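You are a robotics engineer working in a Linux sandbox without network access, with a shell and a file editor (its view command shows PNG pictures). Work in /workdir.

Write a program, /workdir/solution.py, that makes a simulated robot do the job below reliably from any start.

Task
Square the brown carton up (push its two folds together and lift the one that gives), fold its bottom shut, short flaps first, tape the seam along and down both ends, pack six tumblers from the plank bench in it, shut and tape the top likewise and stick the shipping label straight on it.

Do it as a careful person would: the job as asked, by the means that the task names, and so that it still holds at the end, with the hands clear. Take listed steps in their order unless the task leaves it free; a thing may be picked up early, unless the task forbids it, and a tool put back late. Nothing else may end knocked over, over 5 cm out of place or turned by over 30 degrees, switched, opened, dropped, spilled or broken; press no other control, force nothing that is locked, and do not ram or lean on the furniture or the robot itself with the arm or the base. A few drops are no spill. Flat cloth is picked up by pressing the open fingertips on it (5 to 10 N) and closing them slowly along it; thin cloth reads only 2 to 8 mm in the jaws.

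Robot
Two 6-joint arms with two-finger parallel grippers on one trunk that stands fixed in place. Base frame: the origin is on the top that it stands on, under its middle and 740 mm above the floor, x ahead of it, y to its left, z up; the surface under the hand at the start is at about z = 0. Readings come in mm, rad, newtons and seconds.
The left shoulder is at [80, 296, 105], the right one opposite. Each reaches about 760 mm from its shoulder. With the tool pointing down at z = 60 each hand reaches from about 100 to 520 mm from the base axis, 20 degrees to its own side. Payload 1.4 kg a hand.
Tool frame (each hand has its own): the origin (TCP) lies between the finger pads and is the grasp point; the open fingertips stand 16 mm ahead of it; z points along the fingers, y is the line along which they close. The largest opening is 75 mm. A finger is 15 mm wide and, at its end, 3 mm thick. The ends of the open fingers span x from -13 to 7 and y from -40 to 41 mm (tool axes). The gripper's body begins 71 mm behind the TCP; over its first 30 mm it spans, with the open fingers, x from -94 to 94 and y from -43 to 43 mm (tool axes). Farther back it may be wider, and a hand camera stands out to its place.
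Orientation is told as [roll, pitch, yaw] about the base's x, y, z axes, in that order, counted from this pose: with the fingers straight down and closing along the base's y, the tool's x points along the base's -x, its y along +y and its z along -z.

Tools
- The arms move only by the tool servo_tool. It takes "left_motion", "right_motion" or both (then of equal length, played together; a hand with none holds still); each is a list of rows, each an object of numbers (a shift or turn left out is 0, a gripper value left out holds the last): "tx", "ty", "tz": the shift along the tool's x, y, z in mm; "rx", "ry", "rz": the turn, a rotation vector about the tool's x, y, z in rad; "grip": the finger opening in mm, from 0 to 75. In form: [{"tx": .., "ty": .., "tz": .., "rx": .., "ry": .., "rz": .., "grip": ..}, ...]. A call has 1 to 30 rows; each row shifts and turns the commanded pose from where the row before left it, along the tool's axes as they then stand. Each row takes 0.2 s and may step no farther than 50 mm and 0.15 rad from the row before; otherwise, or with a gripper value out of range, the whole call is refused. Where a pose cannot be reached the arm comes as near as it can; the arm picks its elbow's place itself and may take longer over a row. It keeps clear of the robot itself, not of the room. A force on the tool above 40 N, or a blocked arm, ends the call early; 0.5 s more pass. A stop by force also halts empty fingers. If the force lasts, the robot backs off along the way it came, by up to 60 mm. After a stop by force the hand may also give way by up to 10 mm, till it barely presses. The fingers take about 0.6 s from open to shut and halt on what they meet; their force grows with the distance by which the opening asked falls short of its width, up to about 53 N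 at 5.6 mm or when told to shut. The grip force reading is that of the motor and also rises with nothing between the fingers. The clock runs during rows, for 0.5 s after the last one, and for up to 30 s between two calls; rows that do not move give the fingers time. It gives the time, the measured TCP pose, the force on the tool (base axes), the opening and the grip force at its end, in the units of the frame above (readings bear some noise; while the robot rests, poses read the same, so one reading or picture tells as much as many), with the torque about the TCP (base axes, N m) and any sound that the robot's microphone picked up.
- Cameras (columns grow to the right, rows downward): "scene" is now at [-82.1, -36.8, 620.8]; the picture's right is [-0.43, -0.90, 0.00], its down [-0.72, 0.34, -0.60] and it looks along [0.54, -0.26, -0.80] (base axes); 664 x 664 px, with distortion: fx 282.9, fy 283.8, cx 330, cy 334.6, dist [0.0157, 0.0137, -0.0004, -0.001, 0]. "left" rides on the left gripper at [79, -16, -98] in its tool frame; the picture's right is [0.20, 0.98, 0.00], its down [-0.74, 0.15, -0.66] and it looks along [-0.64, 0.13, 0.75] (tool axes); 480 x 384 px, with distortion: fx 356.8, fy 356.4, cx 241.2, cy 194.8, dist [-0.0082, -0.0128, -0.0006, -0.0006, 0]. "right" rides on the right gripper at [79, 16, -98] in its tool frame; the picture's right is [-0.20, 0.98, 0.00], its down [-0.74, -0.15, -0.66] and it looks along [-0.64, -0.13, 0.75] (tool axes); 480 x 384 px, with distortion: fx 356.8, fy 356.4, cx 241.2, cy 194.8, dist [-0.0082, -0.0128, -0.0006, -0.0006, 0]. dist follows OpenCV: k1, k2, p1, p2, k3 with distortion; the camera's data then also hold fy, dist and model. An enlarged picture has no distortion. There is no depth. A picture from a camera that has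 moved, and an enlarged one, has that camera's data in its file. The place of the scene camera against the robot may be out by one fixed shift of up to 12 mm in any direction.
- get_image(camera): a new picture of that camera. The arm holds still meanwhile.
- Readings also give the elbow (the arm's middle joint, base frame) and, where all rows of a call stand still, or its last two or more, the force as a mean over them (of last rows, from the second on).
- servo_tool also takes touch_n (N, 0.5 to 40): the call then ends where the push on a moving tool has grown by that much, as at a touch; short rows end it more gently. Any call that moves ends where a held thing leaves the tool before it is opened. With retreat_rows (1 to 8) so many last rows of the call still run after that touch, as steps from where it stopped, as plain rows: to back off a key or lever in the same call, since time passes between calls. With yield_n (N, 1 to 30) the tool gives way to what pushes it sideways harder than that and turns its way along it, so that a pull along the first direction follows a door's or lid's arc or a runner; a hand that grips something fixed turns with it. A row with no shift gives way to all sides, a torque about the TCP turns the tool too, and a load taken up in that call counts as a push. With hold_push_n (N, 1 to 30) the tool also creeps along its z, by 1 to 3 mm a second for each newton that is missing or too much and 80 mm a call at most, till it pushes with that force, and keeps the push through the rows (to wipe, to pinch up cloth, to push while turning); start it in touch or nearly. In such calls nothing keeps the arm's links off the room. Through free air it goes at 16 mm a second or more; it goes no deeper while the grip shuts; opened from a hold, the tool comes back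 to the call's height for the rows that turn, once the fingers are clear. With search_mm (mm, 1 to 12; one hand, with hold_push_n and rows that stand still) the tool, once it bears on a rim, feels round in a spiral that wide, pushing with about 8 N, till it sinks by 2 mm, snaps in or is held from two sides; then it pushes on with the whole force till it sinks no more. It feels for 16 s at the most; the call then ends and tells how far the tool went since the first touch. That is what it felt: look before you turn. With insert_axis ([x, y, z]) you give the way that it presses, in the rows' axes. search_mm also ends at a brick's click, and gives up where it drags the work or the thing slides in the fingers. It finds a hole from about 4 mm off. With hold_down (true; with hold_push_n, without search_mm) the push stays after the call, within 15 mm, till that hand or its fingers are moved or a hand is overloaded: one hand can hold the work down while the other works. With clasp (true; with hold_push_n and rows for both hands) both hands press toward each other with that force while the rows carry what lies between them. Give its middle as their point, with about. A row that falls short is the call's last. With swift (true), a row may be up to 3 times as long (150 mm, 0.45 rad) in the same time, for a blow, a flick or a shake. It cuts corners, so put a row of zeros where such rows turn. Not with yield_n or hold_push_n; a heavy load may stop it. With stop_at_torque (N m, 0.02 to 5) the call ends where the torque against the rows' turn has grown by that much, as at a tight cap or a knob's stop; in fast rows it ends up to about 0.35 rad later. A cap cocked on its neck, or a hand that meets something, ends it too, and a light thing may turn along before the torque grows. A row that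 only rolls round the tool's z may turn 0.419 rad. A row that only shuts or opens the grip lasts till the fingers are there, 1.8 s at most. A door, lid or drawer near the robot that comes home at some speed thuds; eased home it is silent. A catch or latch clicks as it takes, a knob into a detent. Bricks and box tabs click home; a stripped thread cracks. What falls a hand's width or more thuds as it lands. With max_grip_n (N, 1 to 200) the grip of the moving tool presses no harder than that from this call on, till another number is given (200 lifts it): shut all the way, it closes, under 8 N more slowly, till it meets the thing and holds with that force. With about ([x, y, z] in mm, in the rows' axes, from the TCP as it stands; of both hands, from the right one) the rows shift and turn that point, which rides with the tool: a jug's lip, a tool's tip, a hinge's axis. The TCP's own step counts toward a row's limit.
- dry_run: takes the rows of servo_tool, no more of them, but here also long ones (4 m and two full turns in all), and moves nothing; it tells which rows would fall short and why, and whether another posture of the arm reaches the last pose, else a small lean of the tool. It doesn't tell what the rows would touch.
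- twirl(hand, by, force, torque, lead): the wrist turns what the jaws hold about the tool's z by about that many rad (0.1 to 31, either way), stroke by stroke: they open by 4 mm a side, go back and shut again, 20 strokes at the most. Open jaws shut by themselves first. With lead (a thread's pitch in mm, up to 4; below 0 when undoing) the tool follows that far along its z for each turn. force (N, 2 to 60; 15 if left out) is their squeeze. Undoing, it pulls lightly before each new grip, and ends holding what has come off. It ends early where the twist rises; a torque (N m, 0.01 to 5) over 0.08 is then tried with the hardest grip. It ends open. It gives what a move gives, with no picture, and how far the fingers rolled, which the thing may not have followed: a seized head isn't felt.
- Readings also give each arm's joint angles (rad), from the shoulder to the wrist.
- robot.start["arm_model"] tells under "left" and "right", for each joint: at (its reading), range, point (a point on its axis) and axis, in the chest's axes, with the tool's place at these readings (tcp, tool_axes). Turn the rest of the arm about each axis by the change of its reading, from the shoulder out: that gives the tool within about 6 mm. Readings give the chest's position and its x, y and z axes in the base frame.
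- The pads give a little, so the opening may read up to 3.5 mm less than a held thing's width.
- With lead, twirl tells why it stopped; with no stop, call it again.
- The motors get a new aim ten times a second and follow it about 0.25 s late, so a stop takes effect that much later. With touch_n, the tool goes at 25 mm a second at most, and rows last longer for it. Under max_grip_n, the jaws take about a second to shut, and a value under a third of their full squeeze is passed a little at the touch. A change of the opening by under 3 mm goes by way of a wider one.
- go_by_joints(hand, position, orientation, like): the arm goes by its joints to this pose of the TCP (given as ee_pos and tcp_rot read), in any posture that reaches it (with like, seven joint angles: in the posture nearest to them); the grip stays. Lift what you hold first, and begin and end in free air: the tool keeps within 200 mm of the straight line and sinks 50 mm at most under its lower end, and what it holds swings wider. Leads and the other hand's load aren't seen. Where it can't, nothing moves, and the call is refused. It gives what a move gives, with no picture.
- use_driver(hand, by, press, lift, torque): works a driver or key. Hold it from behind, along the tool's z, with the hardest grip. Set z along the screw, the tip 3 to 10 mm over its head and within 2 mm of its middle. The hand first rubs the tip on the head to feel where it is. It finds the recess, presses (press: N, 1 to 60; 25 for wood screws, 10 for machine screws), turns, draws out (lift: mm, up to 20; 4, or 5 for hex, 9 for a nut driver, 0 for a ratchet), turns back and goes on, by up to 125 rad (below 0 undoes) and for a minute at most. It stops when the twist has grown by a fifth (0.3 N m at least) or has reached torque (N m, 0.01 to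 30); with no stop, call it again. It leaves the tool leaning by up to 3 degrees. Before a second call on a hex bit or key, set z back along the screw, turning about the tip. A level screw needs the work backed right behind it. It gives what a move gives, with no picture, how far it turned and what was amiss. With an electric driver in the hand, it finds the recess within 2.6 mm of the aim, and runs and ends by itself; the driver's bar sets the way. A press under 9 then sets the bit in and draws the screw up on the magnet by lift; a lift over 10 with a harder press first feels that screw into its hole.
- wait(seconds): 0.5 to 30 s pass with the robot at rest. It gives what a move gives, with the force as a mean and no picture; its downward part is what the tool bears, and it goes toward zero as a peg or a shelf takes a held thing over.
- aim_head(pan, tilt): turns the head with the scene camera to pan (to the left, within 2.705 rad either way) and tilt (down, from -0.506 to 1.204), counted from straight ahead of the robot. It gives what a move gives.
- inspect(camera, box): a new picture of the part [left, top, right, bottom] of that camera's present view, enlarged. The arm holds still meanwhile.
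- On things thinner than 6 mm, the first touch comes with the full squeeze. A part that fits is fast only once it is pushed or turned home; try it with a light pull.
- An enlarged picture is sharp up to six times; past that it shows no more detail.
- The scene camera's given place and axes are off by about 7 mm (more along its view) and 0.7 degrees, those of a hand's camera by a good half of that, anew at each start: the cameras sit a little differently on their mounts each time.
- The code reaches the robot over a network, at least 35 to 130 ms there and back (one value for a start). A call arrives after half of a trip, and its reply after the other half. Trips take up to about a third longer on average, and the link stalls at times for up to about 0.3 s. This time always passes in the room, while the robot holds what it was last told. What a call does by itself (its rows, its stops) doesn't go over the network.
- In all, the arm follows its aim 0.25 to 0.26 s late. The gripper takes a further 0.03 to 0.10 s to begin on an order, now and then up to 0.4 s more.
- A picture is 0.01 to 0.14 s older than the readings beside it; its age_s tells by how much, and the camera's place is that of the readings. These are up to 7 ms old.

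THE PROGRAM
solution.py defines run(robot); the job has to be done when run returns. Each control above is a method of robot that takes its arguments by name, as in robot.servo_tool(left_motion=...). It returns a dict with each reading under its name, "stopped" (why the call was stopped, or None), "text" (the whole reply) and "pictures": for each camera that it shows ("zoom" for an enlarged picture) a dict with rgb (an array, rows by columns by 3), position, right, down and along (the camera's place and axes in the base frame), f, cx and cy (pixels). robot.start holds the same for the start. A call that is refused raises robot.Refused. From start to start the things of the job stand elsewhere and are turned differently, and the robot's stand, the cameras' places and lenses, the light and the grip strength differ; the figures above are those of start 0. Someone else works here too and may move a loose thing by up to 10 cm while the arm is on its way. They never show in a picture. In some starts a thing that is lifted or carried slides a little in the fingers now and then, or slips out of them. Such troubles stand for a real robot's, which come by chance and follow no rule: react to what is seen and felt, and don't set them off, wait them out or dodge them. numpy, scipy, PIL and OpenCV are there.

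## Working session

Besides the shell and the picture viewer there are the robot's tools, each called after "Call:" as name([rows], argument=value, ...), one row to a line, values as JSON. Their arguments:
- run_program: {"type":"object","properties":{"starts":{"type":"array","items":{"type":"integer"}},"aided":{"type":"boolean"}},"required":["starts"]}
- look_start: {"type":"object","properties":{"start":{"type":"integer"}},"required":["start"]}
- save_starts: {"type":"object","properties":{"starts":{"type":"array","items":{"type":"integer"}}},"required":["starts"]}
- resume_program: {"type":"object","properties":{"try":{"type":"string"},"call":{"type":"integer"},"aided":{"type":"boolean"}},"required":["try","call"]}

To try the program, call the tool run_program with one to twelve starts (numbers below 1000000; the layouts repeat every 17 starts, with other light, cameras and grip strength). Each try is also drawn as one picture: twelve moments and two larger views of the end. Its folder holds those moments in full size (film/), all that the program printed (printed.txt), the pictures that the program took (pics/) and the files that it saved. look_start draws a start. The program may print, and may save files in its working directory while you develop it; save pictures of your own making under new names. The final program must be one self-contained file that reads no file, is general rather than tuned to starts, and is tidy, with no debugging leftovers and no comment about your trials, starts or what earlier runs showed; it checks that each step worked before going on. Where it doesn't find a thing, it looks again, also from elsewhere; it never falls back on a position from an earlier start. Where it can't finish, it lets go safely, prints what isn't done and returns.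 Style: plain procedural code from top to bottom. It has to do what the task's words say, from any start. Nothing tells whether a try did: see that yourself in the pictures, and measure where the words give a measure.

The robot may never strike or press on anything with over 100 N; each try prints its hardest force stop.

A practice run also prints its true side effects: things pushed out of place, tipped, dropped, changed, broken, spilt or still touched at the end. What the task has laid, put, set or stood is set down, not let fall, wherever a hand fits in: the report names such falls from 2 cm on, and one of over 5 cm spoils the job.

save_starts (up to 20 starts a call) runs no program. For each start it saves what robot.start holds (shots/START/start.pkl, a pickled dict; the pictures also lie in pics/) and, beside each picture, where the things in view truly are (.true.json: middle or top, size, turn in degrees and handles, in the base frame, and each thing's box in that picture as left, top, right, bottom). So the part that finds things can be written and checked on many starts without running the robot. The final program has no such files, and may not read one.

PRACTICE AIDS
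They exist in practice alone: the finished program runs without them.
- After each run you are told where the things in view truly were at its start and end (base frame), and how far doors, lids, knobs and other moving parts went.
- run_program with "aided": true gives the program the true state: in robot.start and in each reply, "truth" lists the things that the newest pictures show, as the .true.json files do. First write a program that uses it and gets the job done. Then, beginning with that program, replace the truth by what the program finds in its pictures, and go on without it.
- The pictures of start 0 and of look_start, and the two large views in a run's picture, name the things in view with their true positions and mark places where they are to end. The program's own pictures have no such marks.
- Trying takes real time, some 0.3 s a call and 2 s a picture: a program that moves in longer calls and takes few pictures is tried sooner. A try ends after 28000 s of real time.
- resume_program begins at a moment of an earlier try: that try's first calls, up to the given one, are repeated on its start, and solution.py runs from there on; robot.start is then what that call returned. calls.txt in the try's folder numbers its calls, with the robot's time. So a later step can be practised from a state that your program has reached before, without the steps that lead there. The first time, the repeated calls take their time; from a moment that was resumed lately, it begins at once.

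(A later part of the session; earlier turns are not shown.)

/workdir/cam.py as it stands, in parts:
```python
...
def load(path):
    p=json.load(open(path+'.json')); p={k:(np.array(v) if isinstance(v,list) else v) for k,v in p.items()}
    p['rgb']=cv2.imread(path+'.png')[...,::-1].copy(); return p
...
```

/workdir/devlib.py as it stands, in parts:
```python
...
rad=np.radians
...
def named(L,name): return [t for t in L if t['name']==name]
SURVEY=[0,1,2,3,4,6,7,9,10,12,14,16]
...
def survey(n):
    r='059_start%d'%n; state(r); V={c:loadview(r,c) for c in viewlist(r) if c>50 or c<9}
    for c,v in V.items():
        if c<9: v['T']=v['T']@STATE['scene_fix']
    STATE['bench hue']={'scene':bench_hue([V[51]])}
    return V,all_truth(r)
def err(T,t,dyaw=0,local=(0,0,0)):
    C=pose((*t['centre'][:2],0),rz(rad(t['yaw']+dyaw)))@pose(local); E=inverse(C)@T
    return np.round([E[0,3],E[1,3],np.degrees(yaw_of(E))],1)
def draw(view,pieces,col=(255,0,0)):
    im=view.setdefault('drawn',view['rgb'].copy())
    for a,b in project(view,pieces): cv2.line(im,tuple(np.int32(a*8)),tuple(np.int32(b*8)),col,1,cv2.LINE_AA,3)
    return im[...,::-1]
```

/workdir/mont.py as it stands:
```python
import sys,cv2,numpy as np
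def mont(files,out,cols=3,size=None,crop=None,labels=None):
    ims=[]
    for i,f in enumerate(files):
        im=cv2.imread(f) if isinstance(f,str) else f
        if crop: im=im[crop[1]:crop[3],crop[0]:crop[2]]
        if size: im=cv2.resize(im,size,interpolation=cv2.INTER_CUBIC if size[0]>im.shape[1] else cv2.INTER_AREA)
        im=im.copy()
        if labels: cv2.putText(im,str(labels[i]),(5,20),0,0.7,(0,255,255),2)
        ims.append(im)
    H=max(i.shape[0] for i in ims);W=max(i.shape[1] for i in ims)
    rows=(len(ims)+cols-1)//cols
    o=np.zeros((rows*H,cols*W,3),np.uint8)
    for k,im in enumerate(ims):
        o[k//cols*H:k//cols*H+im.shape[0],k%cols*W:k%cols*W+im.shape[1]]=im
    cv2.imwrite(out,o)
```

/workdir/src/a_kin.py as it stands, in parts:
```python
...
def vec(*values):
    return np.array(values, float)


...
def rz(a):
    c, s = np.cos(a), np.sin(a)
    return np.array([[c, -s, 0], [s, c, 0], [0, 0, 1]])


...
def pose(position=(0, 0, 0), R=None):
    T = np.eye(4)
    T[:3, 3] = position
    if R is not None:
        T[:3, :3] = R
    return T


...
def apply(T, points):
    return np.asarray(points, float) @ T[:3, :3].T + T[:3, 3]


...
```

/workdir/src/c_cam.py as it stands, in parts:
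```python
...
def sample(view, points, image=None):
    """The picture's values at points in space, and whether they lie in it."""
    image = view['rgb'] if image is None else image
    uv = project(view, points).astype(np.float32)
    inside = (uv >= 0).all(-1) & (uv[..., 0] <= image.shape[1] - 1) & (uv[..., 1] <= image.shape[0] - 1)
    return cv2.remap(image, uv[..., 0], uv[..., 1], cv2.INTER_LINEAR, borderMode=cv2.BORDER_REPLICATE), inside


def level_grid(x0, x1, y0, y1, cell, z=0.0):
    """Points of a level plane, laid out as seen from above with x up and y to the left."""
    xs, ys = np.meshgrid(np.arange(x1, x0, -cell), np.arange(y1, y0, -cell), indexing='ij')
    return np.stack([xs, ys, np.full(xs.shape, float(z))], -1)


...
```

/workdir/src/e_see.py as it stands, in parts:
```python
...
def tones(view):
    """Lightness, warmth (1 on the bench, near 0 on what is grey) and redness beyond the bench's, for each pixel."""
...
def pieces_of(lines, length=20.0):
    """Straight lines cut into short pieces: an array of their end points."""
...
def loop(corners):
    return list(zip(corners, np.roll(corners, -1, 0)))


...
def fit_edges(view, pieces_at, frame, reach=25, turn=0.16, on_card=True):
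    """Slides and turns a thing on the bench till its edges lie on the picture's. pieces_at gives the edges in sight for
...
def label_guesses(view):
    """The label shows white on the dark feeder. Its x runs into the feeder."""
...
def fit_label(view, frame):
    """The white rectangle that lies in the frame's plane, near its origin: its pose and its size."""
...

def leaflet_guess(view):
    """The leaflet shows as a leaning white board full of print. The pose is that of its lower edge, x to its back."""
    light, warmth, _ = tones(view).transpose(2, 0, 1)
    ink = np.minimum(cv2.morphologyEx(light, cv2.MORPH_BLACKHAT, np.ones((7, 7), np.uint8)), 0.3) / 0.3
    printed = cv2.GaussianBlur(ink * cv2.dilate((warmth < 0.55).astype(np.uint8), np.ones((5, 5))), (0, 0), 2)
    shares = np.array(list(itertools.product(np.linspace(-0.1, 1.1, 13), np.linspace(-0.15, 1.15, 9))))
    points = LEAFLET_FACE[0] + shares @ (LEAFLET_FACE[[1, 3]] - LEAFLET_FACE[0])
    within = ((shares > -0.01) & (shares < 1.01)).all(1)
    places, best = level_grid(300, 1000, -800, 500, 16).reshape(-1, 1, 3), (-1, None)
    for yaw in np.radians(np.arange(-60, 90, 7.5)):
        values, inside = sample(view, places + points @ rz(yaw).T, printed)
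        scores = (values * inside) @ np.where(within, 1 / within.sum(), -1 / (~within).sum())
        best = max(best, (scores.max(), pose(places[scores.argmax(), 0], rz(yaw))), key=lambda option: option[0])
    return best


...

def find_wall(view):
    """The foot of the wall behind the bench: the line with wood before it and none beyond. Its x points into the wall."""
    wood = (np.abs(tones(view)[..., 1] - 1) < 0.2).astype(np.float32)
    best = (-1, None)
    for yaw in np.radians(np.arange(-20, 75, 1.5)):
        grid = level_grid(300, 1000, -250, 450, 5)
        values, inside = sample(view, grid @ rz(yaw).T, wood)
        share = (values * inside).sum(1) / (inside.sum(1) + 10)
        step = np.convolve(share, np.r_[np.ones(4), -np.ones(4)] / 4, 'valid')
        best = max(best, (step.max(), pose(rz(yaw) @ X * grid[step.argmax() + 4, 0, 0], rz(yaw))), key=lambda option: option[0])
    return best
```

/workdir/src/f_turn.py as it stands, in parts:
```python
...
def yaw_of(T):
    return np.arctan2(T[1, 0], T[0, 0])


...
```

```bash
cd /workdir; for r in 009 020 027 028 030 036; do echo "=== $r"; awk '/^def experiment/{p=1} p' runs/${r}_start2/solution.py; done
```

```text
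=== 009
def experiment():
    restore('008_start2','cal2')
    for a,b in zip([(309,208),(212,179),(337,95),(184,84),(269,6),(186,9)],[(380,440),(300,440),(220,440),(380,360),(300,360),(380,280)]):
        relocate('left',a,b)
    swing(left=PARKED)
    look('scene'); print([t['centre'] for t in truth('tumbler')])
    mark('cleared')
    goto(right=pose([190,-190,100],down(0.07)))
    move(right=pose([190,-190,10],down(0.07)),step=15); show('right')
    move(right=pose([170,20,10],down(0.0)),step=15); show('right')
    move(right=pose([170,20,100],down(0.0)))
    swing(right=PARKED)
    look('scene'); angles()
    look_at([[50,200,0],[300,-250,0],[50,-250,0],[300,200,0]]); angles()
    mark('dragged')
=== 020
def experiment():
    restore('009_start2','dragged')
    RL=wedge(rad(-78),0.8,-1); RR=wedge(rad(90),0.35,1); F=(3,-25,16)
    x=192
    goto({'left':0,'right':50},left=tipped((x,156,60),RL),right=at((x,-198,60),RR,F))
    move(left=tipped((x,156,20),RL),right=at((x,-198,20),RR,F),step=15)
    zl=feel('left',-35*Z)[2]; zr=feel('right',-35*Z,y=-25)[2]
    move(left=pushing('left',tipped((x,156,zl),RL),(0,0,-5)),right=at((x,-198,zr+2),RR,F),step=3)
    arc=lambda a,fy,fz,dz=0: pushing('right',at(vec(x,-48-140*np.cos(rad(a)),140*np.sin(rad(a))+dz),RR,F),(0,fy,fz),F)
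    def go(*ap,step=8):
        move(right=[arc(*p) for p in ap],step=step); snap(); show('right')
    go((0,3,0,zr+2),(0,14,1,zr+2),(5,18,2))
    go((10,18,2,-2),(15,15,1,-4))
    go((20,12,1,-5),(30,10,0,-6),(45,8,0,-8))
    go((60,7,-1,-10),(75,6,-2,-10),(90,6,-4,-10),(100,4,-8,-10))
    move(left=shifted(aim('left'),vec(0,40,30))); move(left=shifted(aim('left'),vec(30,0,60))); swing(left=PARKED); snap()
    go((110,3,-8,-10),(120,2,-8,-10),(135,3,-12,-10))
    go((120,0,-4,-10),(105,0,-2,-10),(90,0,0,-5),(85,-2,2,20))
    swing(right=PARKED); snap()
=== 027
def experiment():
    restore('020_start2','end')
    carry(vec(180,40),rad(80),vec(190,-5),rad(90),104,74); snap()
    mark('carried')
    roll_over(vec(190,-5),vec(200,-5),Y,104,rect(116,74),np.pi/2)
    swing(left=PARKED,right=PARKED); snap(((100,150,0),(300,-150,0),(100,-150,230),(300,150,230),(100,150,230)))
    print(truth('carton'))
=== 028
def experiment():
    restore('027_start2','end')
    c=vec(196,-7,158); inw={h:-SIDE[h]*Y for h in SIDE}
    def P(h,th,F=4,lift=0):
        T,f=flap_pose(c-102*inw[h],inw[h],th,55,np.interp(th,[0,90],[52,30]),F,lift); return pushing(h,T,f)
    print([round(room(h,P(h,t,0),hand_points(h,20))) for h in SIDE for t in (0,45,90,135)])
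    goto({h:20 for h in SIDE},**{h:P(h,0,0,30) for h in SIDE})
    def go(*a):
        move(step=10,**{h:[P(h,*p) for p in a] for h in SIDE}); snap(BOX)
    arc=lambda a,b,F:[(t,F) for t in np.linspace(a,b,int(abs(b-a)/15)+2)]
    go((0,0,5),(15,1.5),(30,3),*arc(45,90,4)); show('left'); show('right')
    go(*arc(75,15,0))
    go((40,1),*arc(60,115,4)); show('left')
    go(*arc(100,40,0))
    go((60,1),*arc(80,135,4),(140,7)); show('left'); show('right')
    go(*arc(125,60,0))
=== 030
def experiment():
    restore('028_start2','end')
    move(**{h:shifted(aim(h),vec(0,SIDE[h]*40,50)) for h in SIDE}); swing(left=PARKED,right=PARKED)
    turn_by_flap(pose((195,-8,0),rz(rad(-89))),pose((200,-68,0)),234); snap(BOX)
    mark('turned')
    c=vec(200,-68,162); inw={h:-SIDE[h]*Y for h in SIDE}
    def P(h,th,F=4,lift=0):
        T,f=flap_pose(c-72*inw[h],inw[h],th,50,57,F,lift); return pushing(h,fingers_at(apply(T,TIP),rz(0.45*SIDE[h])@T[:3,:3]),f)
    print([round(room(h,P(h,t,0),hand_points(h,30))) for h in SIDE for t in (0,45,90)])
    goto({h:0 for h in SIDE},**{h:shifted(P(h,0,0,20),50*Z) for h in SIDE})
    def go(*a):
        move(step=10,**{h:[P(h,*p) for p in a] for h in SIDE}); snap(BOX)
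    arc=lambda a,b,F:[(t,F) for t in np.linspace(a,b,int(abs(b-a)/15)+2)]
    go((0,0,15),(0,0,5),(15,1.5),(30,3),*arc(45,90,4),(90,7)); show('left'); show('right')
    go(*arc(75,15,0),(0,0,15))
    mark('creased')
    goto(**{h:shifted(P(h,0,0,20),50*Z) for h in SIDE}); swing(left=PARKED,right=PARKED)
    take_gun()
    d=-X; H=164; c=vec(200,-68,0)
    K=lambda s,z,e,F=(0,0,0): gun_push(gun_on(c+s*d+z*Z,d,Z,e),F)
    q=true_joints('right',K(-150,H+10,90)); q1=q.copy(); q1[0]=-0.7
    swing(right=q1); swing(right=q); gshow(); snap(BOX)
    mark('ready')
=== 036
def experiment():
    restore('035_start2','end')
    move(left=shifted(where('left'),vec(0,30,90))); swing(left=PARKED)
    q=true_joints('right',aim('right')); q[0]=-0.7; swing(right=q)
    G=pose((87,-527,29),rz(rad(15))); T=G@STATE['grip']
    goto(right=shifted(T,110*Z)); move(right=shifted(T,10*Z),step=15); move(right=shifted(T,-3*Z),step=5); show('right')
    STATE['load']['right']=(0,None); move(right=T,step=5); show('right')
    set_grip('right',65); move(right=shifted(T,90*Z)); swing(right=PARKED)
    snap(BOX); mark('taped')
    c0=vec(214,-78); c1=vec(200,-3)
    carry(c0,rad(92),c1,rad(90),74,116,opening=30,lean=0.6); snap(BOX)
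    outline=np.array([(s*104,0,z) for s in (1,-1) for z in (-116,48)],float)
    roll_over(c1,c1,Y,74,outline,np.pi/2); snap(BOX)
    mark('half')
    roll_over(c1,c1,Y,74,outline@ry(np.pi/2).T,np.pi/2); snap(BOX)
    swing(left=PARKED,right=PARKED); snap(BOX)
```

```bash
cd /workdir && for r in 038 043 044 053 056 057 058; do echo "=== $r"; awk '/^def experiment/{p=1} p' runs/${r}_start2/solution.py; done
```

```text
=== 038
def experiment():
    restore('037_start2','three')
    spots=[(378,433),(301,434),(217,434)]
    carton=pose((195,-5,0),rz(rad(-1)))
    for k,end in ((2,1),(1,-1),(0,0)):
        m,g=tumbler_grasp('left',spots[k],0,[k]); take_tumbler('left',k,g)
        m2,g=tumbler_grasp('left',(190,140),0,[k]); put_tumbler('left',k,g); park('left')
        look('scene'); print([t['centre'] for t in truth('tumbler')])
        m3,g=tumbler_grasp('right',(190,140),0,[k]); print('grasp',m,m2,m3)
        print(take_tumbler('right',k,g))
        pack_tumbler('right',carton,end); park('right')
    snap(BOX); print([t['centre'] for t in truth('tumbler')])
    mark('packed')
    def P(h,end,th,F=0,lift=0):
        th=rad(th); inw=-end*X; along=np.cos(th)*Z+np.sin(th)*inw; n=np.cos(th)*inw-np.sin(th)*Z
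        p=vec(102*end,30*SIDE[h],90)+55*along-(3+lift)*n
        return pushing(h,well_path(h,carton,p[0],p[1]+3*SIDE[h],[p[2]+16])[0],F*carton[:3,:3]@n)
    for h,end in (('left',1),('right',-1)):
        travel({h:0},**{h:well_path(h,carton,122*end,33*SIDE[h],[215])[0]})
        move(step=10,**{h:[P(h,end,*a) for a in ((0,0,17),(0,0,5),(15,1.5),(30,3),(45,4),(60,4),(75,4),(90,4),(105,4),(107,7))]}); show(h); snap(BOX)
        move(step=15,**{h:[P(h,end,*a) for a in ((90,),(75,),(60,),(45,),(35,))]+well_path(h,carton,80*end,33*SIDE[h],[215])})
        park(h); snap(BOX)
    mark('short')
    c=vec(195,-5,94); inw={h:-SIDE[h]*Y for h in SIDE}
    def P(h,th,F=4,lift=0):
        T,f=flap_pose(c-72*inw[h],inw[h],th,50,50,F,lift); return pushing(h,fingers_at(apply(T,TIP),rz(0.45*SIDE[h])@T[:3,:3]),f)
    travel({h:0 for h in SIDE},**{h:shifted(P(h,0,0,20),50*Z) for h in SIDE})
    def go(*a):
        move(step=10,**{h:[P(h,*p) for p in a] for h in SIDE}); snap(BOX)
    go((0,0,15),(0,0,5),(15,1.5),(30,4)); show('left')
    go((45,4),(60,4),(75,4),(90,4),(90,7)); show('left'); show('right')
=== 043
def experiment():
    restore('040_start2','moved')
    C=crease_top_short_flaps(STATE['C']); C=true_carton(C); STATE['C']=C; mark('creased')
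    hold_top_short_flaps(C); mark('holding')
    fold_top_long_flaps(C)
    park('left','right'); snap(BOX)
=== 044
def experiment():
    restore('043_start2','creased')
    C=STATE['C']
    hold_top_short_flaps(C); mark('holding')
    fold_top_long_flaps(C)
    park('left','right'); snap(BOX)
=== 053
def experiment():
    restore('050_start2','ready')
    carton=C=STATE['C']; top=97
    grip, forward = STATE['gun grip'], carton[:3, 0]
    roller = apply(inverse(grip), ROLLER)
    _, across, beside = palm_spots(carton, top)
    off=[0]
    def roll(*stations):
        for along,z,slope,onward,down in stations:
            move(step=8,turn=0.06,right=pushing('right',gun_pose(carton,along+off[0],top+z,slope)@grip,-onward*carton[:3,0]-down*Z,roller))
            G=inverse(carton)@where('right')@inverse(grip); p=apply(G,ROLLER)-top*Z
            print((along,z,slope,onward,down),p.round(1),STATE['reading'].get('heard') or '')
        return p
    def press(T, down, ahead=0, z=0, y=0):
        return pushing('left', shifted(T, z * Z+y*carton[:3,1]), ahead * forward - down * Z, (7, 0, 0 if T is across else 16))
    travel({'left': 50}, left=shifted(across, 75 * Z))
    move(step=10, left=[press(across, 1, z=45), press(across, 1,z=22,y=12), press(across, 1,z=10,y=14),press(across, 4,y=14), press(across, PALM_PUSH,y=14), press(across, PALM_PUSH, 2,y=14)]); snap(BOX)
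    note_carton(carton, top)
    travel(right=gun_pose(carton, -128, top + 40, 88) @ grip); mark('above')
    roll((-128,-66,88,0,0),(-116,-66,88,0,0),(-116,-62,88,1.5,-0.5),(-116,-58,88,3,-1),(-116,-52,88,5.5,-1))
    roll(*[(-116,z,88,5.5,-0.5) for z in (-45,-38,-31,-22,-12,-4)])
    p=roll((-116,-4,88,1.5,0)); off[0]=115-p[0]; print('offset',off)
    roll((-116,8,88,1.5,-1),(-108,17,88,0.5,-1),(-92,17,88,0,0),(-92,12,88,0.5,3),(-88,12,88,0.5,5.5),(-70,12,88,0.5,5.5),(-48,12,88,0.5,5.5)); snap(BOX); off[0]=0
    move(step=12, left=[press(across, 2,y=14), press(across, 0, z=20)])
    move(step=12, grips={'left': 10}, left=[press(beside, 0, z=25), press(beside, 4), press(beside, PALM_PUSH)]); mark('anchored')
    roll((-20,12,75,1,5),(-10,12,70,1,5))
    print('gap 32'); roll((-10,20,70,0,0),(22,20,60,0,0),(22,12,60,0,5),(35,12,55,1,5))
    print('low force'); roll((35,12,55,1,2.5),(60,12,45,1,2.5),(75,12,40,1,2.5),(75,12,40,1,5),(95,12,35,1,5))
    roll((102, 12, 30, 1, 4.5), (112, 12, 30, 1, 1), (126, 8, 30, 0, 0), (126, -11, 30, 0, 0))
    move(left=press(beside, PALM_PUSH, -2))
    roll((116, -11, 30, -3, 0), (116, -12, 30, -6, 0.5),*[(116,z,30,-6,0.7) for z in (-25,-33,-39,-45,-51,-57,-63)]); snap(BOX)
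    roll(*[(116, -63, slope, -4, 0) for slope in (42, 52)],(135, -53, 50, 0, 0), (145, 30, 55, 0, 0))
    move(step=15, left=[press(beside, 2), press(beside, 0, z=60)]); park('left'); snap(BOX)
=== 056
def experiment():
    restore('055_start2','end')
    F=pose((417,-60,0),rz(rad(-3)))
    at=lambda h,x,out,z: F@on_wall(vec(x,SIDE[h]*(60+out),z),-SIDE[h]*Y,0*Z,0.55)
    travel({h:60 for h in SIDE},**{h:at(h,8,25,115) for h in SIDE}); move(step=20,**{h:at(h,8,12,35) for h in SIDE})
    def hold(x,squeeze,ahead):
        move(step=8,**{h:pushing(h,at(h,8+x,0,35),-squeeze*SIDE[h]*F[:3,1]+ahead*F[:3,0]) for h in SIDE})
        print(x,squeeze,ahead,*[tip_in(F,h).round(1) for h in SIDE])
    hold(0,4,0); hold(0,20,0); look_at(FB); hold(0,20,4); hold(0,20,7); hold(20,20,7); hold(40,20,7); look_at(FB); label_truth(); hold(60,20,7); hold(80,20,7); hold(80,20,0); hold(80,3,0)
    move(step=10,**{h:[at(h,88,14,35),at(h,88,25,115)] for h in SIDE}); park('left','right'); look_at(FB); label_truth()
=== 057
def experiment():
    restore('056_start2','end')
    S=STATE['solids']; S.pop('leaflet'); S['leaflet']=solid((591,-367,100),rad(-81),(420,130,200))
    S['feeder']=solid((501,-60,37),rad(-2),(118,120,75)); note_carton(pose((173.3,-34,0),rz(rad(9))),97)
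    L=pose((468,-59,75),rz(rad(-2)))
    h='right'; az=rad(25); lean=0.4
    G=L@pinch(az,lean,1); pre=L@pinch(az,lean,1,35)
    travel({h:30},**{h:shifted(pre,50*Z)}); move(step=15,**{h:pre}); steer(h,pre,within=2); look(h)
    steer(h,G,within=2); show(h); look(h); look_at(FB); label_truth()
    set_grip(h,0,max_grip_n=200); show(h); look(h); look_at(FB); label_truth(); mark('pinched')
    for d in ((-8,0,8),(-10,0,25),(-5,0,50),(-10,0,75),(-30,0,100)):
        move(step=6,**{h:shifted(G,d)}); show(h); said(); look(h); look_at(FB); label_truth()
=== 058
def experiment():
    restore('057_start2','end')
    S=STATE['solids']; S['leaflet']=solid((625,-375,100),rad(-88),(420,130,200))
    az,up,h=rad(25),1,'right'
    Lc=pose((195,-30,97),rz(rad(40))); b=1.0
    P=lambda x,z,b=b: lay(Lc,az,up,b,x,z)
    STATE['held'][h]=apply(inverse(pinch(az,0,up)),[(x,y,z) for x,z in ((50,-20),(0,-5)) for y in (-38,38)])
    x0,z0=50-85*np.cos(b+0.08),85*np.sin(b+0.08)
    travel(right=P(x0,z0+40)); lead=steer(h,P(x0,z0+10),within=2); see(); look(h)
    for x,z in ((x0,z0-2),(x0-10,z0-14),(x0-24,z0-32),(-28,22)):
        lead=steer(h,P(x,z),lead=lead,within=2,step=5); see()
    look(h); mark('laid')
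    m,w=roomiest('left',([fingers_at(apply(Lc,(30,0,z)),leaning(a,t)@rz(r)) for z in (0,50)] for t in (0.5,0.7,0.3) for a in rad([-50,-70,-30,-90]) for r in (0,0.7,-0.7)),30,['carton'],arm_at('right'))
    print(m)
    travel({'left':30},left=w[1]); bear_down('left',w[0],8); see()
    set_grip(h,16); see(); look(h)
    T=aim(h); move(step=5,right=T@pose((0,0,-20))); see(); look(h)
    move(step=8,right=T@pose((0,0,-50))); see(); look(h)
    move(left=w[1]); park('left','right'); see()
```

View /workdir/v/a.png

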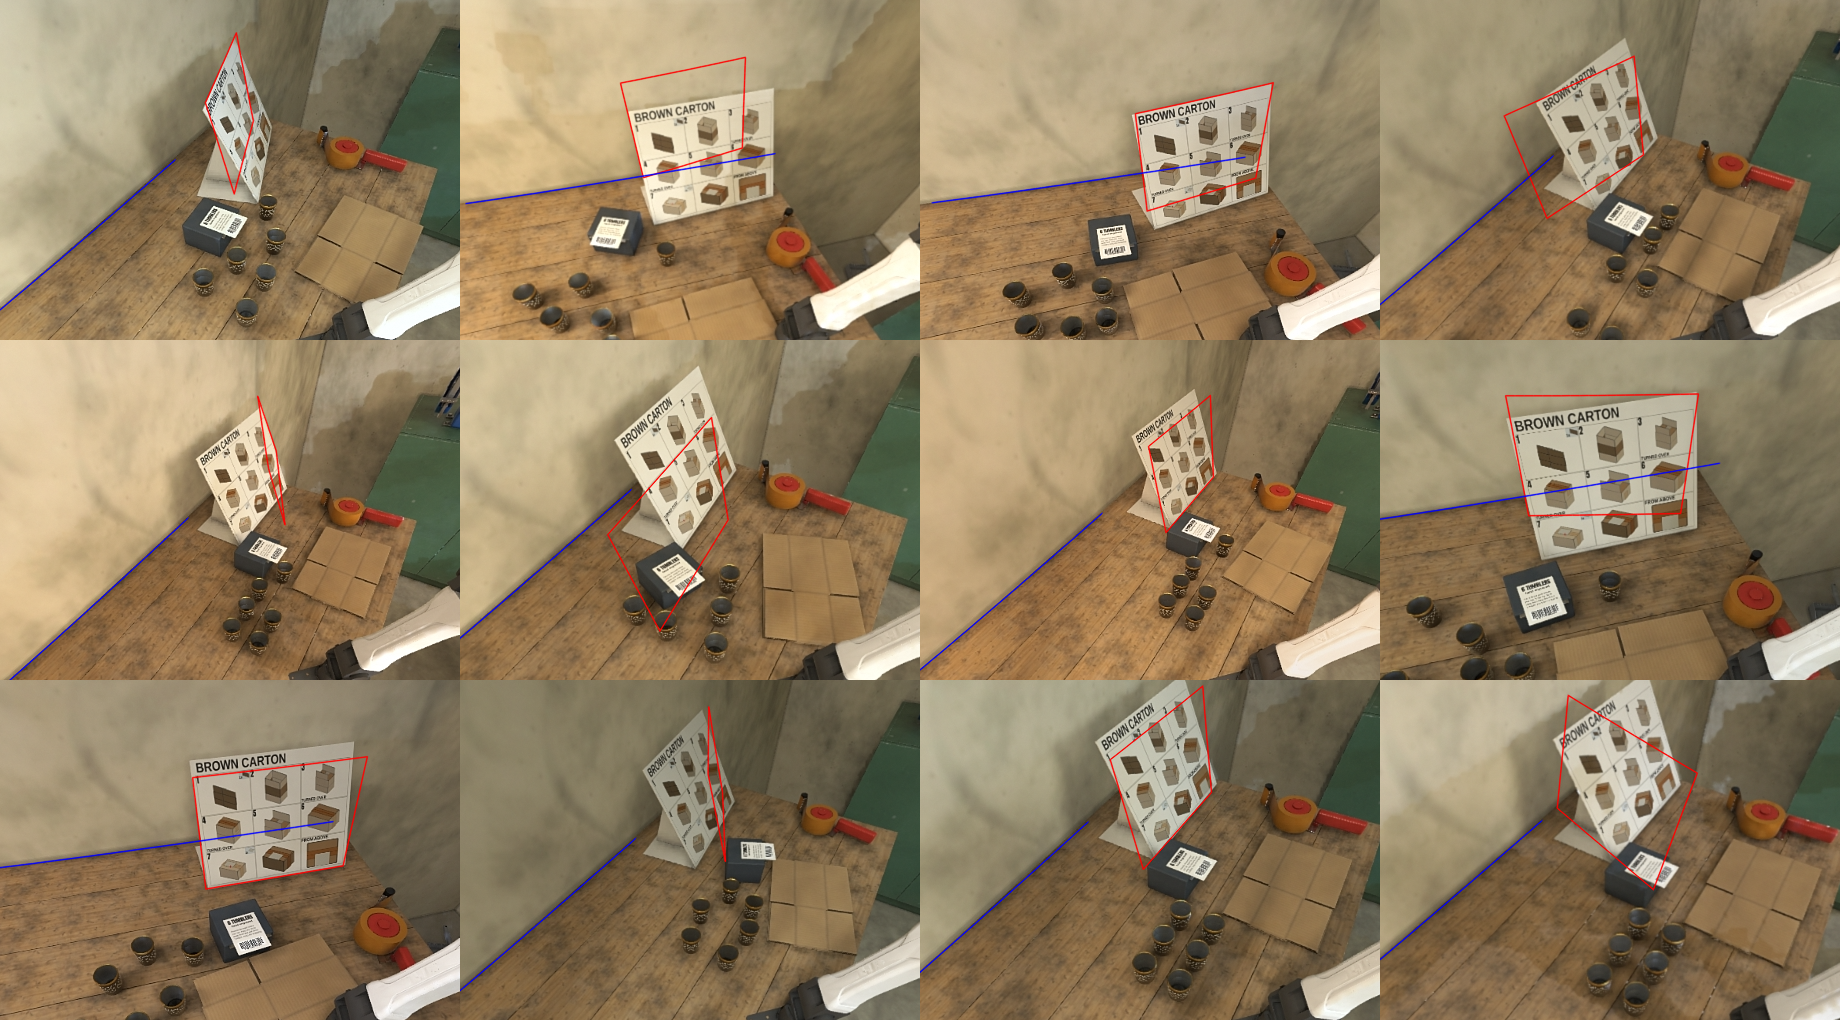

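```bash
cd /workdir && cat > t2.py <<'E'
from devlib import *
ims=[]
for n in (1,2,9,10):
    V,L=survey(n); o=V[51]; t=named(L,'carton leaflet')[0]; print(t)
    F=pose((*t['centre'][:2],0),rz(rad(t['yaw']+90)))
    v,u=np.meshgrid(np.arange(300,-30,-1.),np.arange(240,-240,-1.),indexing='ij')
    a=rad(15)
    P=np.stack([-96+v*np.sin(a),u,v*np.cos(a)],-1)
    im=sample(o,apply(F,P))[0].copy()
    for k in range(0,300,50): im[300-k-1,::3]=(255,0,0)
    for k in range(-200,201,50): im[::3,240-k]=(0,0,255)
    ims.append(im[...,::-1])
cv2.imwrite('v/a.png',np.vstack([np.hstack(ims[:2]),np.hstack(ims[2:])]))
E
python3 t2.py
```

```text
{'name': 'carton leaflet', 'centre': [606.0, -262.0, 133.0], 'size': [420.0, 193.0, 265.0], 'yaw': -86.0, 'tilt': 0, 'foot_top_z': [0.0, 265.0]}Traceback (most recent call last):
  File "/workdir/t2.py", line 4, in <module>
    V,L=survey(n); o=V[51]; t=named(L,'carton leaflet')[0]; print(t)
                              ~~~~~~~~~~~~~~~~~~~~~~~~~^^^
IndexError: list index out of range
```

View /workdir/v/a.png

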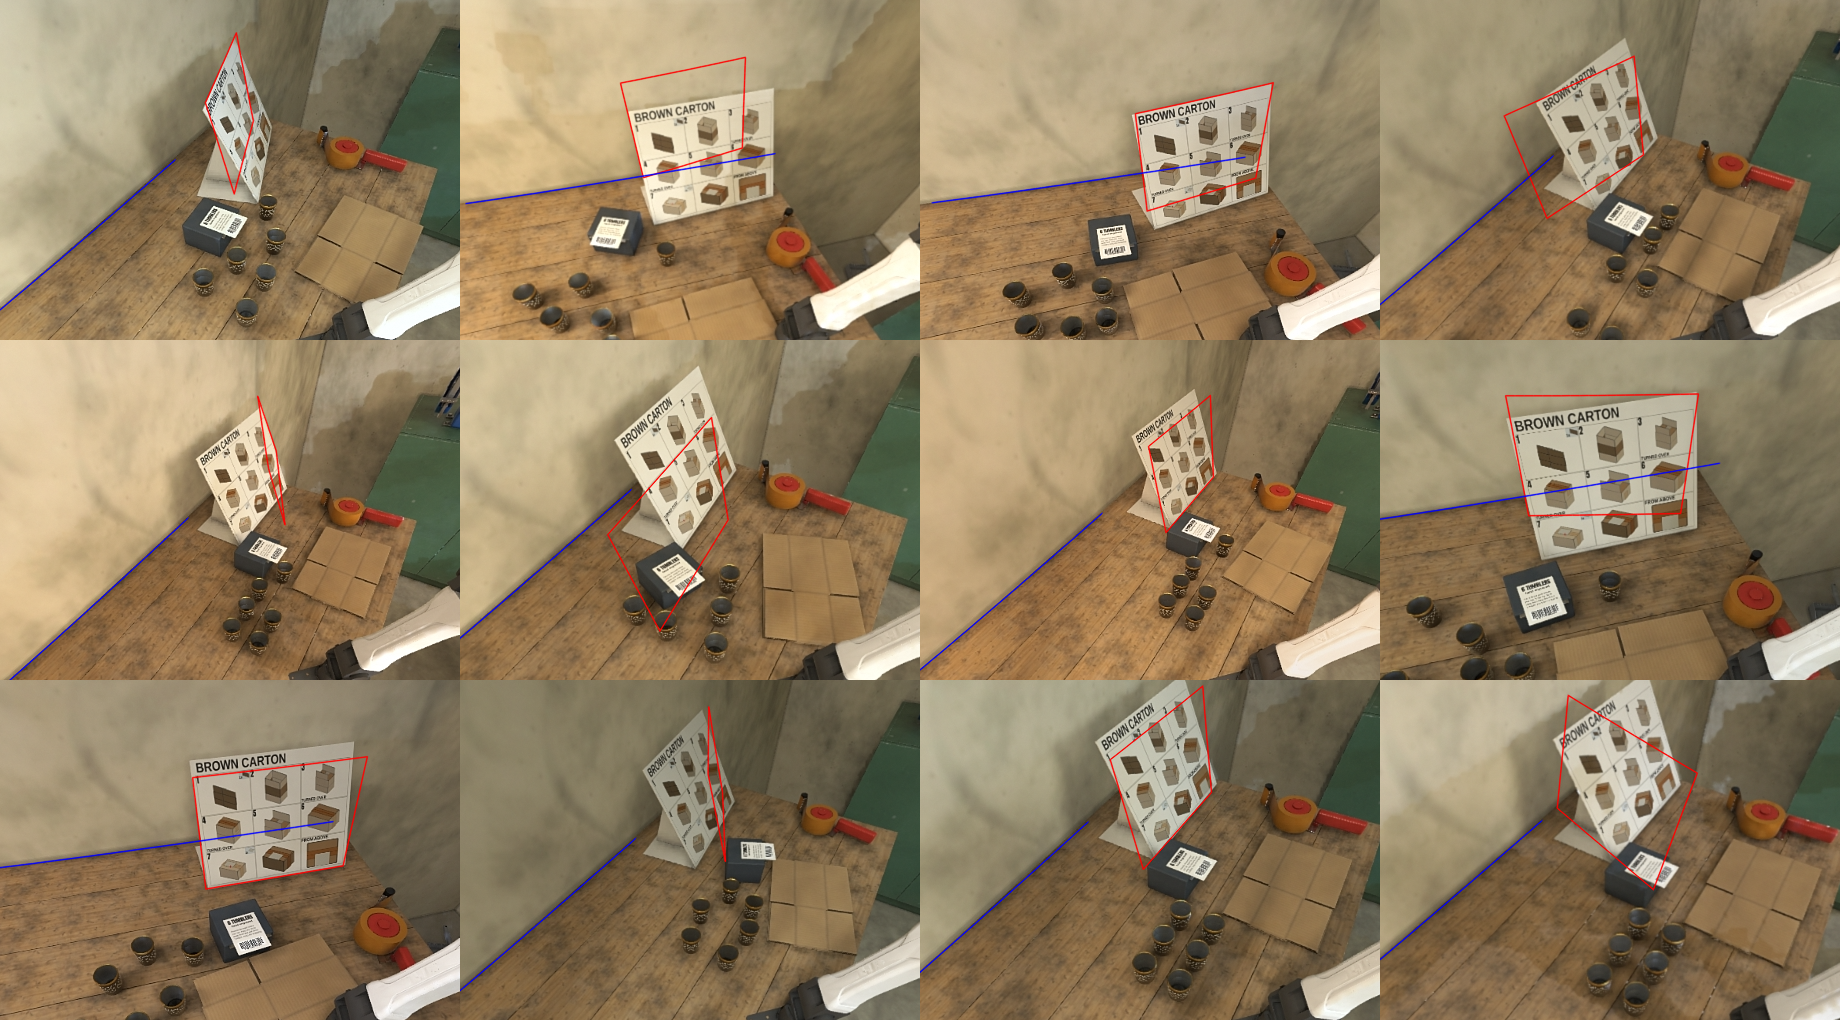

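```bash
cd /workdir && cat > t2.py <<'E'
from devlib import *
ims=[]
for n,t in {1:(606,-262,-86),2:(591,-367,-81),9:(588,-196,-88),10:(616,-335,-90)}.items():
    V,L=survey(n); o=V[51]
    F=pose((*t[:2],0),rz(rad(t[2]+90)))
    v,u=np.meshgrid(np.arange(300,-30,-1.),np.arange(240,-240,-1.),indexing='ij')
    a=rad(15)
    P=np.stack([-96+v*np.sin(a),u,v*np.cos(a)],-1)
    im=sample(o,apply(F,P))[0].copy()
    for k in range(0,300,50): im[300-k-1,::3]=(255,0,0)
    for k in range(-200,201,50): im[::3,240-k]=(0,0,255)
    ims.append(im[...,::-1])
cv2.imwrite('v/a.png',np.vstack([np.hstack(ims[:2]),np.hstack(ims[2:])]))
E
python3 t2.py
```

```text
(no output)
```

View /workdir/v/a.png

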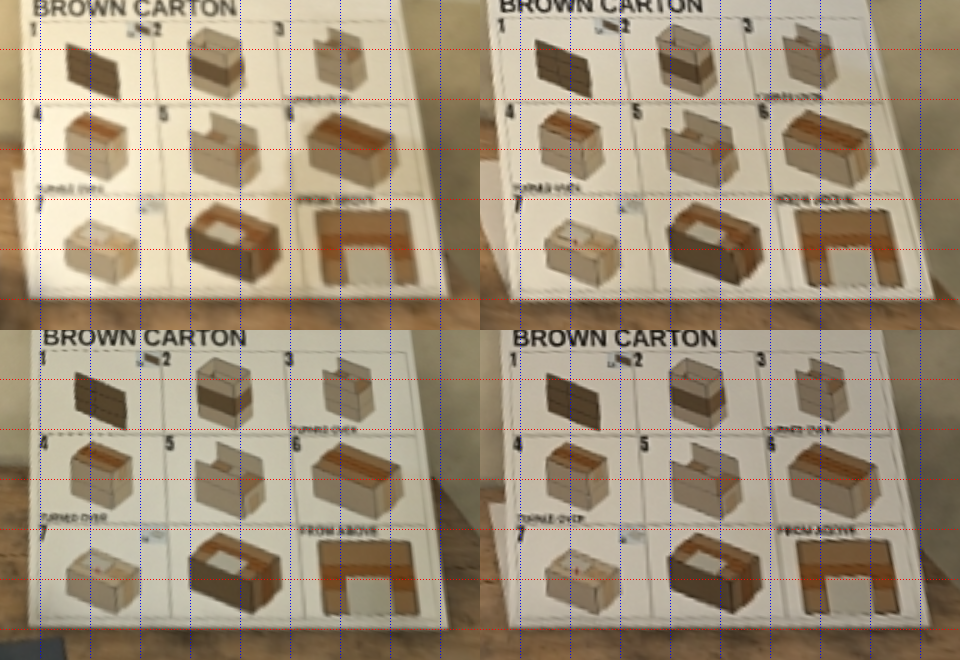

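```bash
cd /workdir && sed -i 's/a=rad(15)/a=rad(35)/; s/np.arange(300,-30,-1.)/np.arange(350,-30,-1.)/; s/im\[300-k-1/im[350-k-1/; s/range(0,300,50)/range(0,350,50)/' t2.py && python3 t2.py
```

```text
(no output)
```

View /workdir/v/a.png

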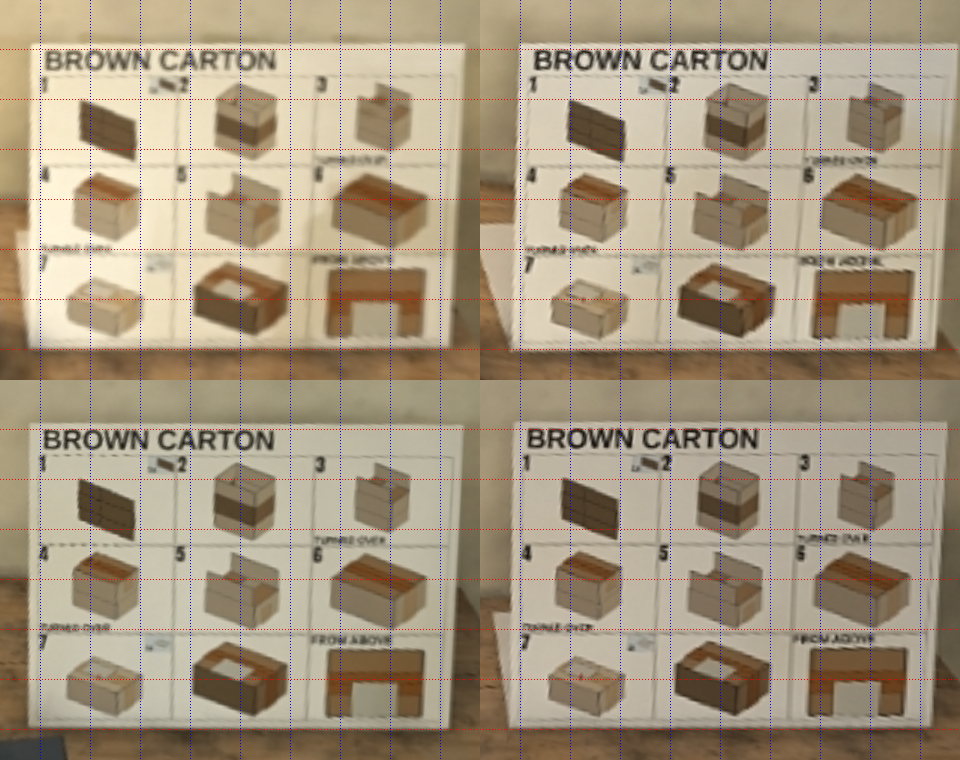

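```bash
cd /workdir && python3 - <<'E'
import re
s=open('src/e_see.py').read()
a=s.index('def leaflet_guess'); b=s.index('def find_wall')
s=s[:a]+'''def find_leaflet(view):
    """The leaflet shows as a leaning white board with three rows of three drawings. Gives a score and the pose of its
    lower edge, x to its back."""
    light = cv2.GaussianBlur(tones(view)[..., 0], (0, 0), 1.0)
    cells = np.array(list(itertools.product((50, 137, 225), (-139, -4, 132))))
    around = np.array([(0, 0), (15, 0), (-15, 0), (0, 15), (0, -15), (0, 58), (0, -58), (-30, 50), (30, -50)])
    points = (cells[:, None] + around).reshape(-1, 2) @ np.array([LEAFLET_UP, Y])
    best = (-1, pose((650, -150, 0), rz(0.25)))
    for span, step, yaws in ((500, 12, np.arange(-1.2, 1.2, 0.1)), (24, 3, np.arange(-0.16, 0.17, 0.02))):
        start = best[1]
        places = start[:3, 3] + level_grid(-span, span, -span, span, step).reshape(-1, 1, 3)
        for yaw in yaw_of(start) + yaws:
            values, inside = (a.reshape(-1, 9, 9) for a in sample(view, places + points @ rz(yaw).T, light))
            scores = (np.clip(values[..., 5:].min(2) - values[..., :5].mean(2), -0.3, 0.4) * inside.all(2)).mean(1)
            best = max(best, (scores.max(), pose(places[scores.argmax(), 0], rz(yaw))), key=lambda option: option[0])
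    face = pieces_of(loop([v * LEAFLET_UP + u * Y for v, u in ((2, 210), (2, -210), (306, -210), (306, 210))]), 40)
    return best[0], fit_edges(view, lambda T: apply(T, face), best[1], 12, 0, False)[0]


'''+s[b:]
s=re.sub(r'LEAFLET_FACE = .*','LEAFLET_UP = vec(0.5, 0, 0.866)',s)
open('src/e_see.py','w').write(s)
E
cat > t2.py <<'E'
from devlib import *
import time
ims=[]; P=pickle.load(open('layouts.pkl','rb'))
TR={1:(606,-262,-86),2:(591,-367,-81),9:(588,-196,-88),10:(616,-335,-90)}
face = pieces_of(loop([v * LEAFLET_UP + u * Y for v, u in ((2, 210), (2, -210), (306, -210), (306, 210))]), 40)
for n in SURVEY:
    V,L=survey(n); o=V[51]; t0=time.time()
    s,lf=find_leaflet(o); P[n]['leaflet']=lf
    print(n,round(s,2),lf[:2,3].round(),round(np.degrees(yaw_of(lf))),err(lf,{'centre':TR[n],'yaw':TR[n][2]},90,(-96,0,0)) if n in TR else '',round(time.time()-t0,1),end=' | ')
    ims.append(draw(o,apply(lf,face))[60:400,100:560])
    g=label_guesses(o); c=named(L,'shipping label')[0]
    res=[(k,)+fit_label(V[k],g[0][1]) for k in V if k>50]
    k,lab,s=min(res,key=lambda r:np.abs(r[2]-(100,76)).sum()); print('label',k,err(lab,c,90),s.round(),np.round([x[0] for x in g],2))
    P[n]['label']=pose((*c['centre'][:2],75),rz(rad(c['yaw']+90)))
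pickle.dump(P,open('layouts.pkl','wb'))
cv2.imwrite('v/a.png',cv2.resize(np.vstack([np.hstack(ims[i:i+4]) for i in (0,4,8)]),None,fx=.7,fy=.7,interpolation=cv2.INTER_AREA))
E
python3 t2.py
```

```text
0 0.37 [ 717. -353.] 65  2.6 | label 55 [-5.4  0.8 -0.1] [84. 75.] [1.95 1.9 ]
1 0.37 [ 506. -267.] 4 [-3.6  2.1  0.2] 2.3 | label 56 [-10.7   0.4  -0.2] [85. 76.] [1.94 1.75]
2 0.37 [ 495. -389.] 10 [-2.7 -7.1  0.7] 1.9 | label 52 [-2.2  0.6 -0.3] [101.  76.] [1.92 1.76]
3 0.38 [ 662. -283.] 45  1.8 | label 53 [-0.3  0.1  0.1] [100.  76.] [1.96 1.96]
4 0.37 [ 732. -358.] 44  1.9 | label 52 [-2.6  2.2 -0.4] [100.  76.] [1.96 1.75]
6 0.37 [ 658. -277.] 50  1.9 | label 55 [-9.  -0.5 -0.3] [84. 76.] [1.95 1.91]
7 0.38 [ 804. -428.] 44  2.0 | label 55 [-9.7 -0.1 -0.1] [84. 76.] [1.95 1.92]
9 0.38 [ 489. -198.] 2 [-3.4  2.  -0.3] 2.2 | label 57 [ 0.3  0.5 -0.4] [100.  75.] [1.95 1.68]
10 0.38 [ 518. -334.] 0 [-1.6  1.   0. ] 1.8 | label 60 [-1.1  0.2  0. ] [100.  75.] [1.94 1.78]
12 0.38 [ 766. -342.] 53  1.8 | label 56 [ 0.1  3.7 -0.2] [99. 75.] [1.95 1.82]
14 0.38 [ 734. -354.] 45  2.3 | label 53 [ 1.2  1.1 -0. ] [100.  76.] [1.96 1.92]
16 0.38 [ 726. -355.] 45  2.3 | label 56 [-1.2  4.1 -0.4] [100.  75.] [1.96 1.76]
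```

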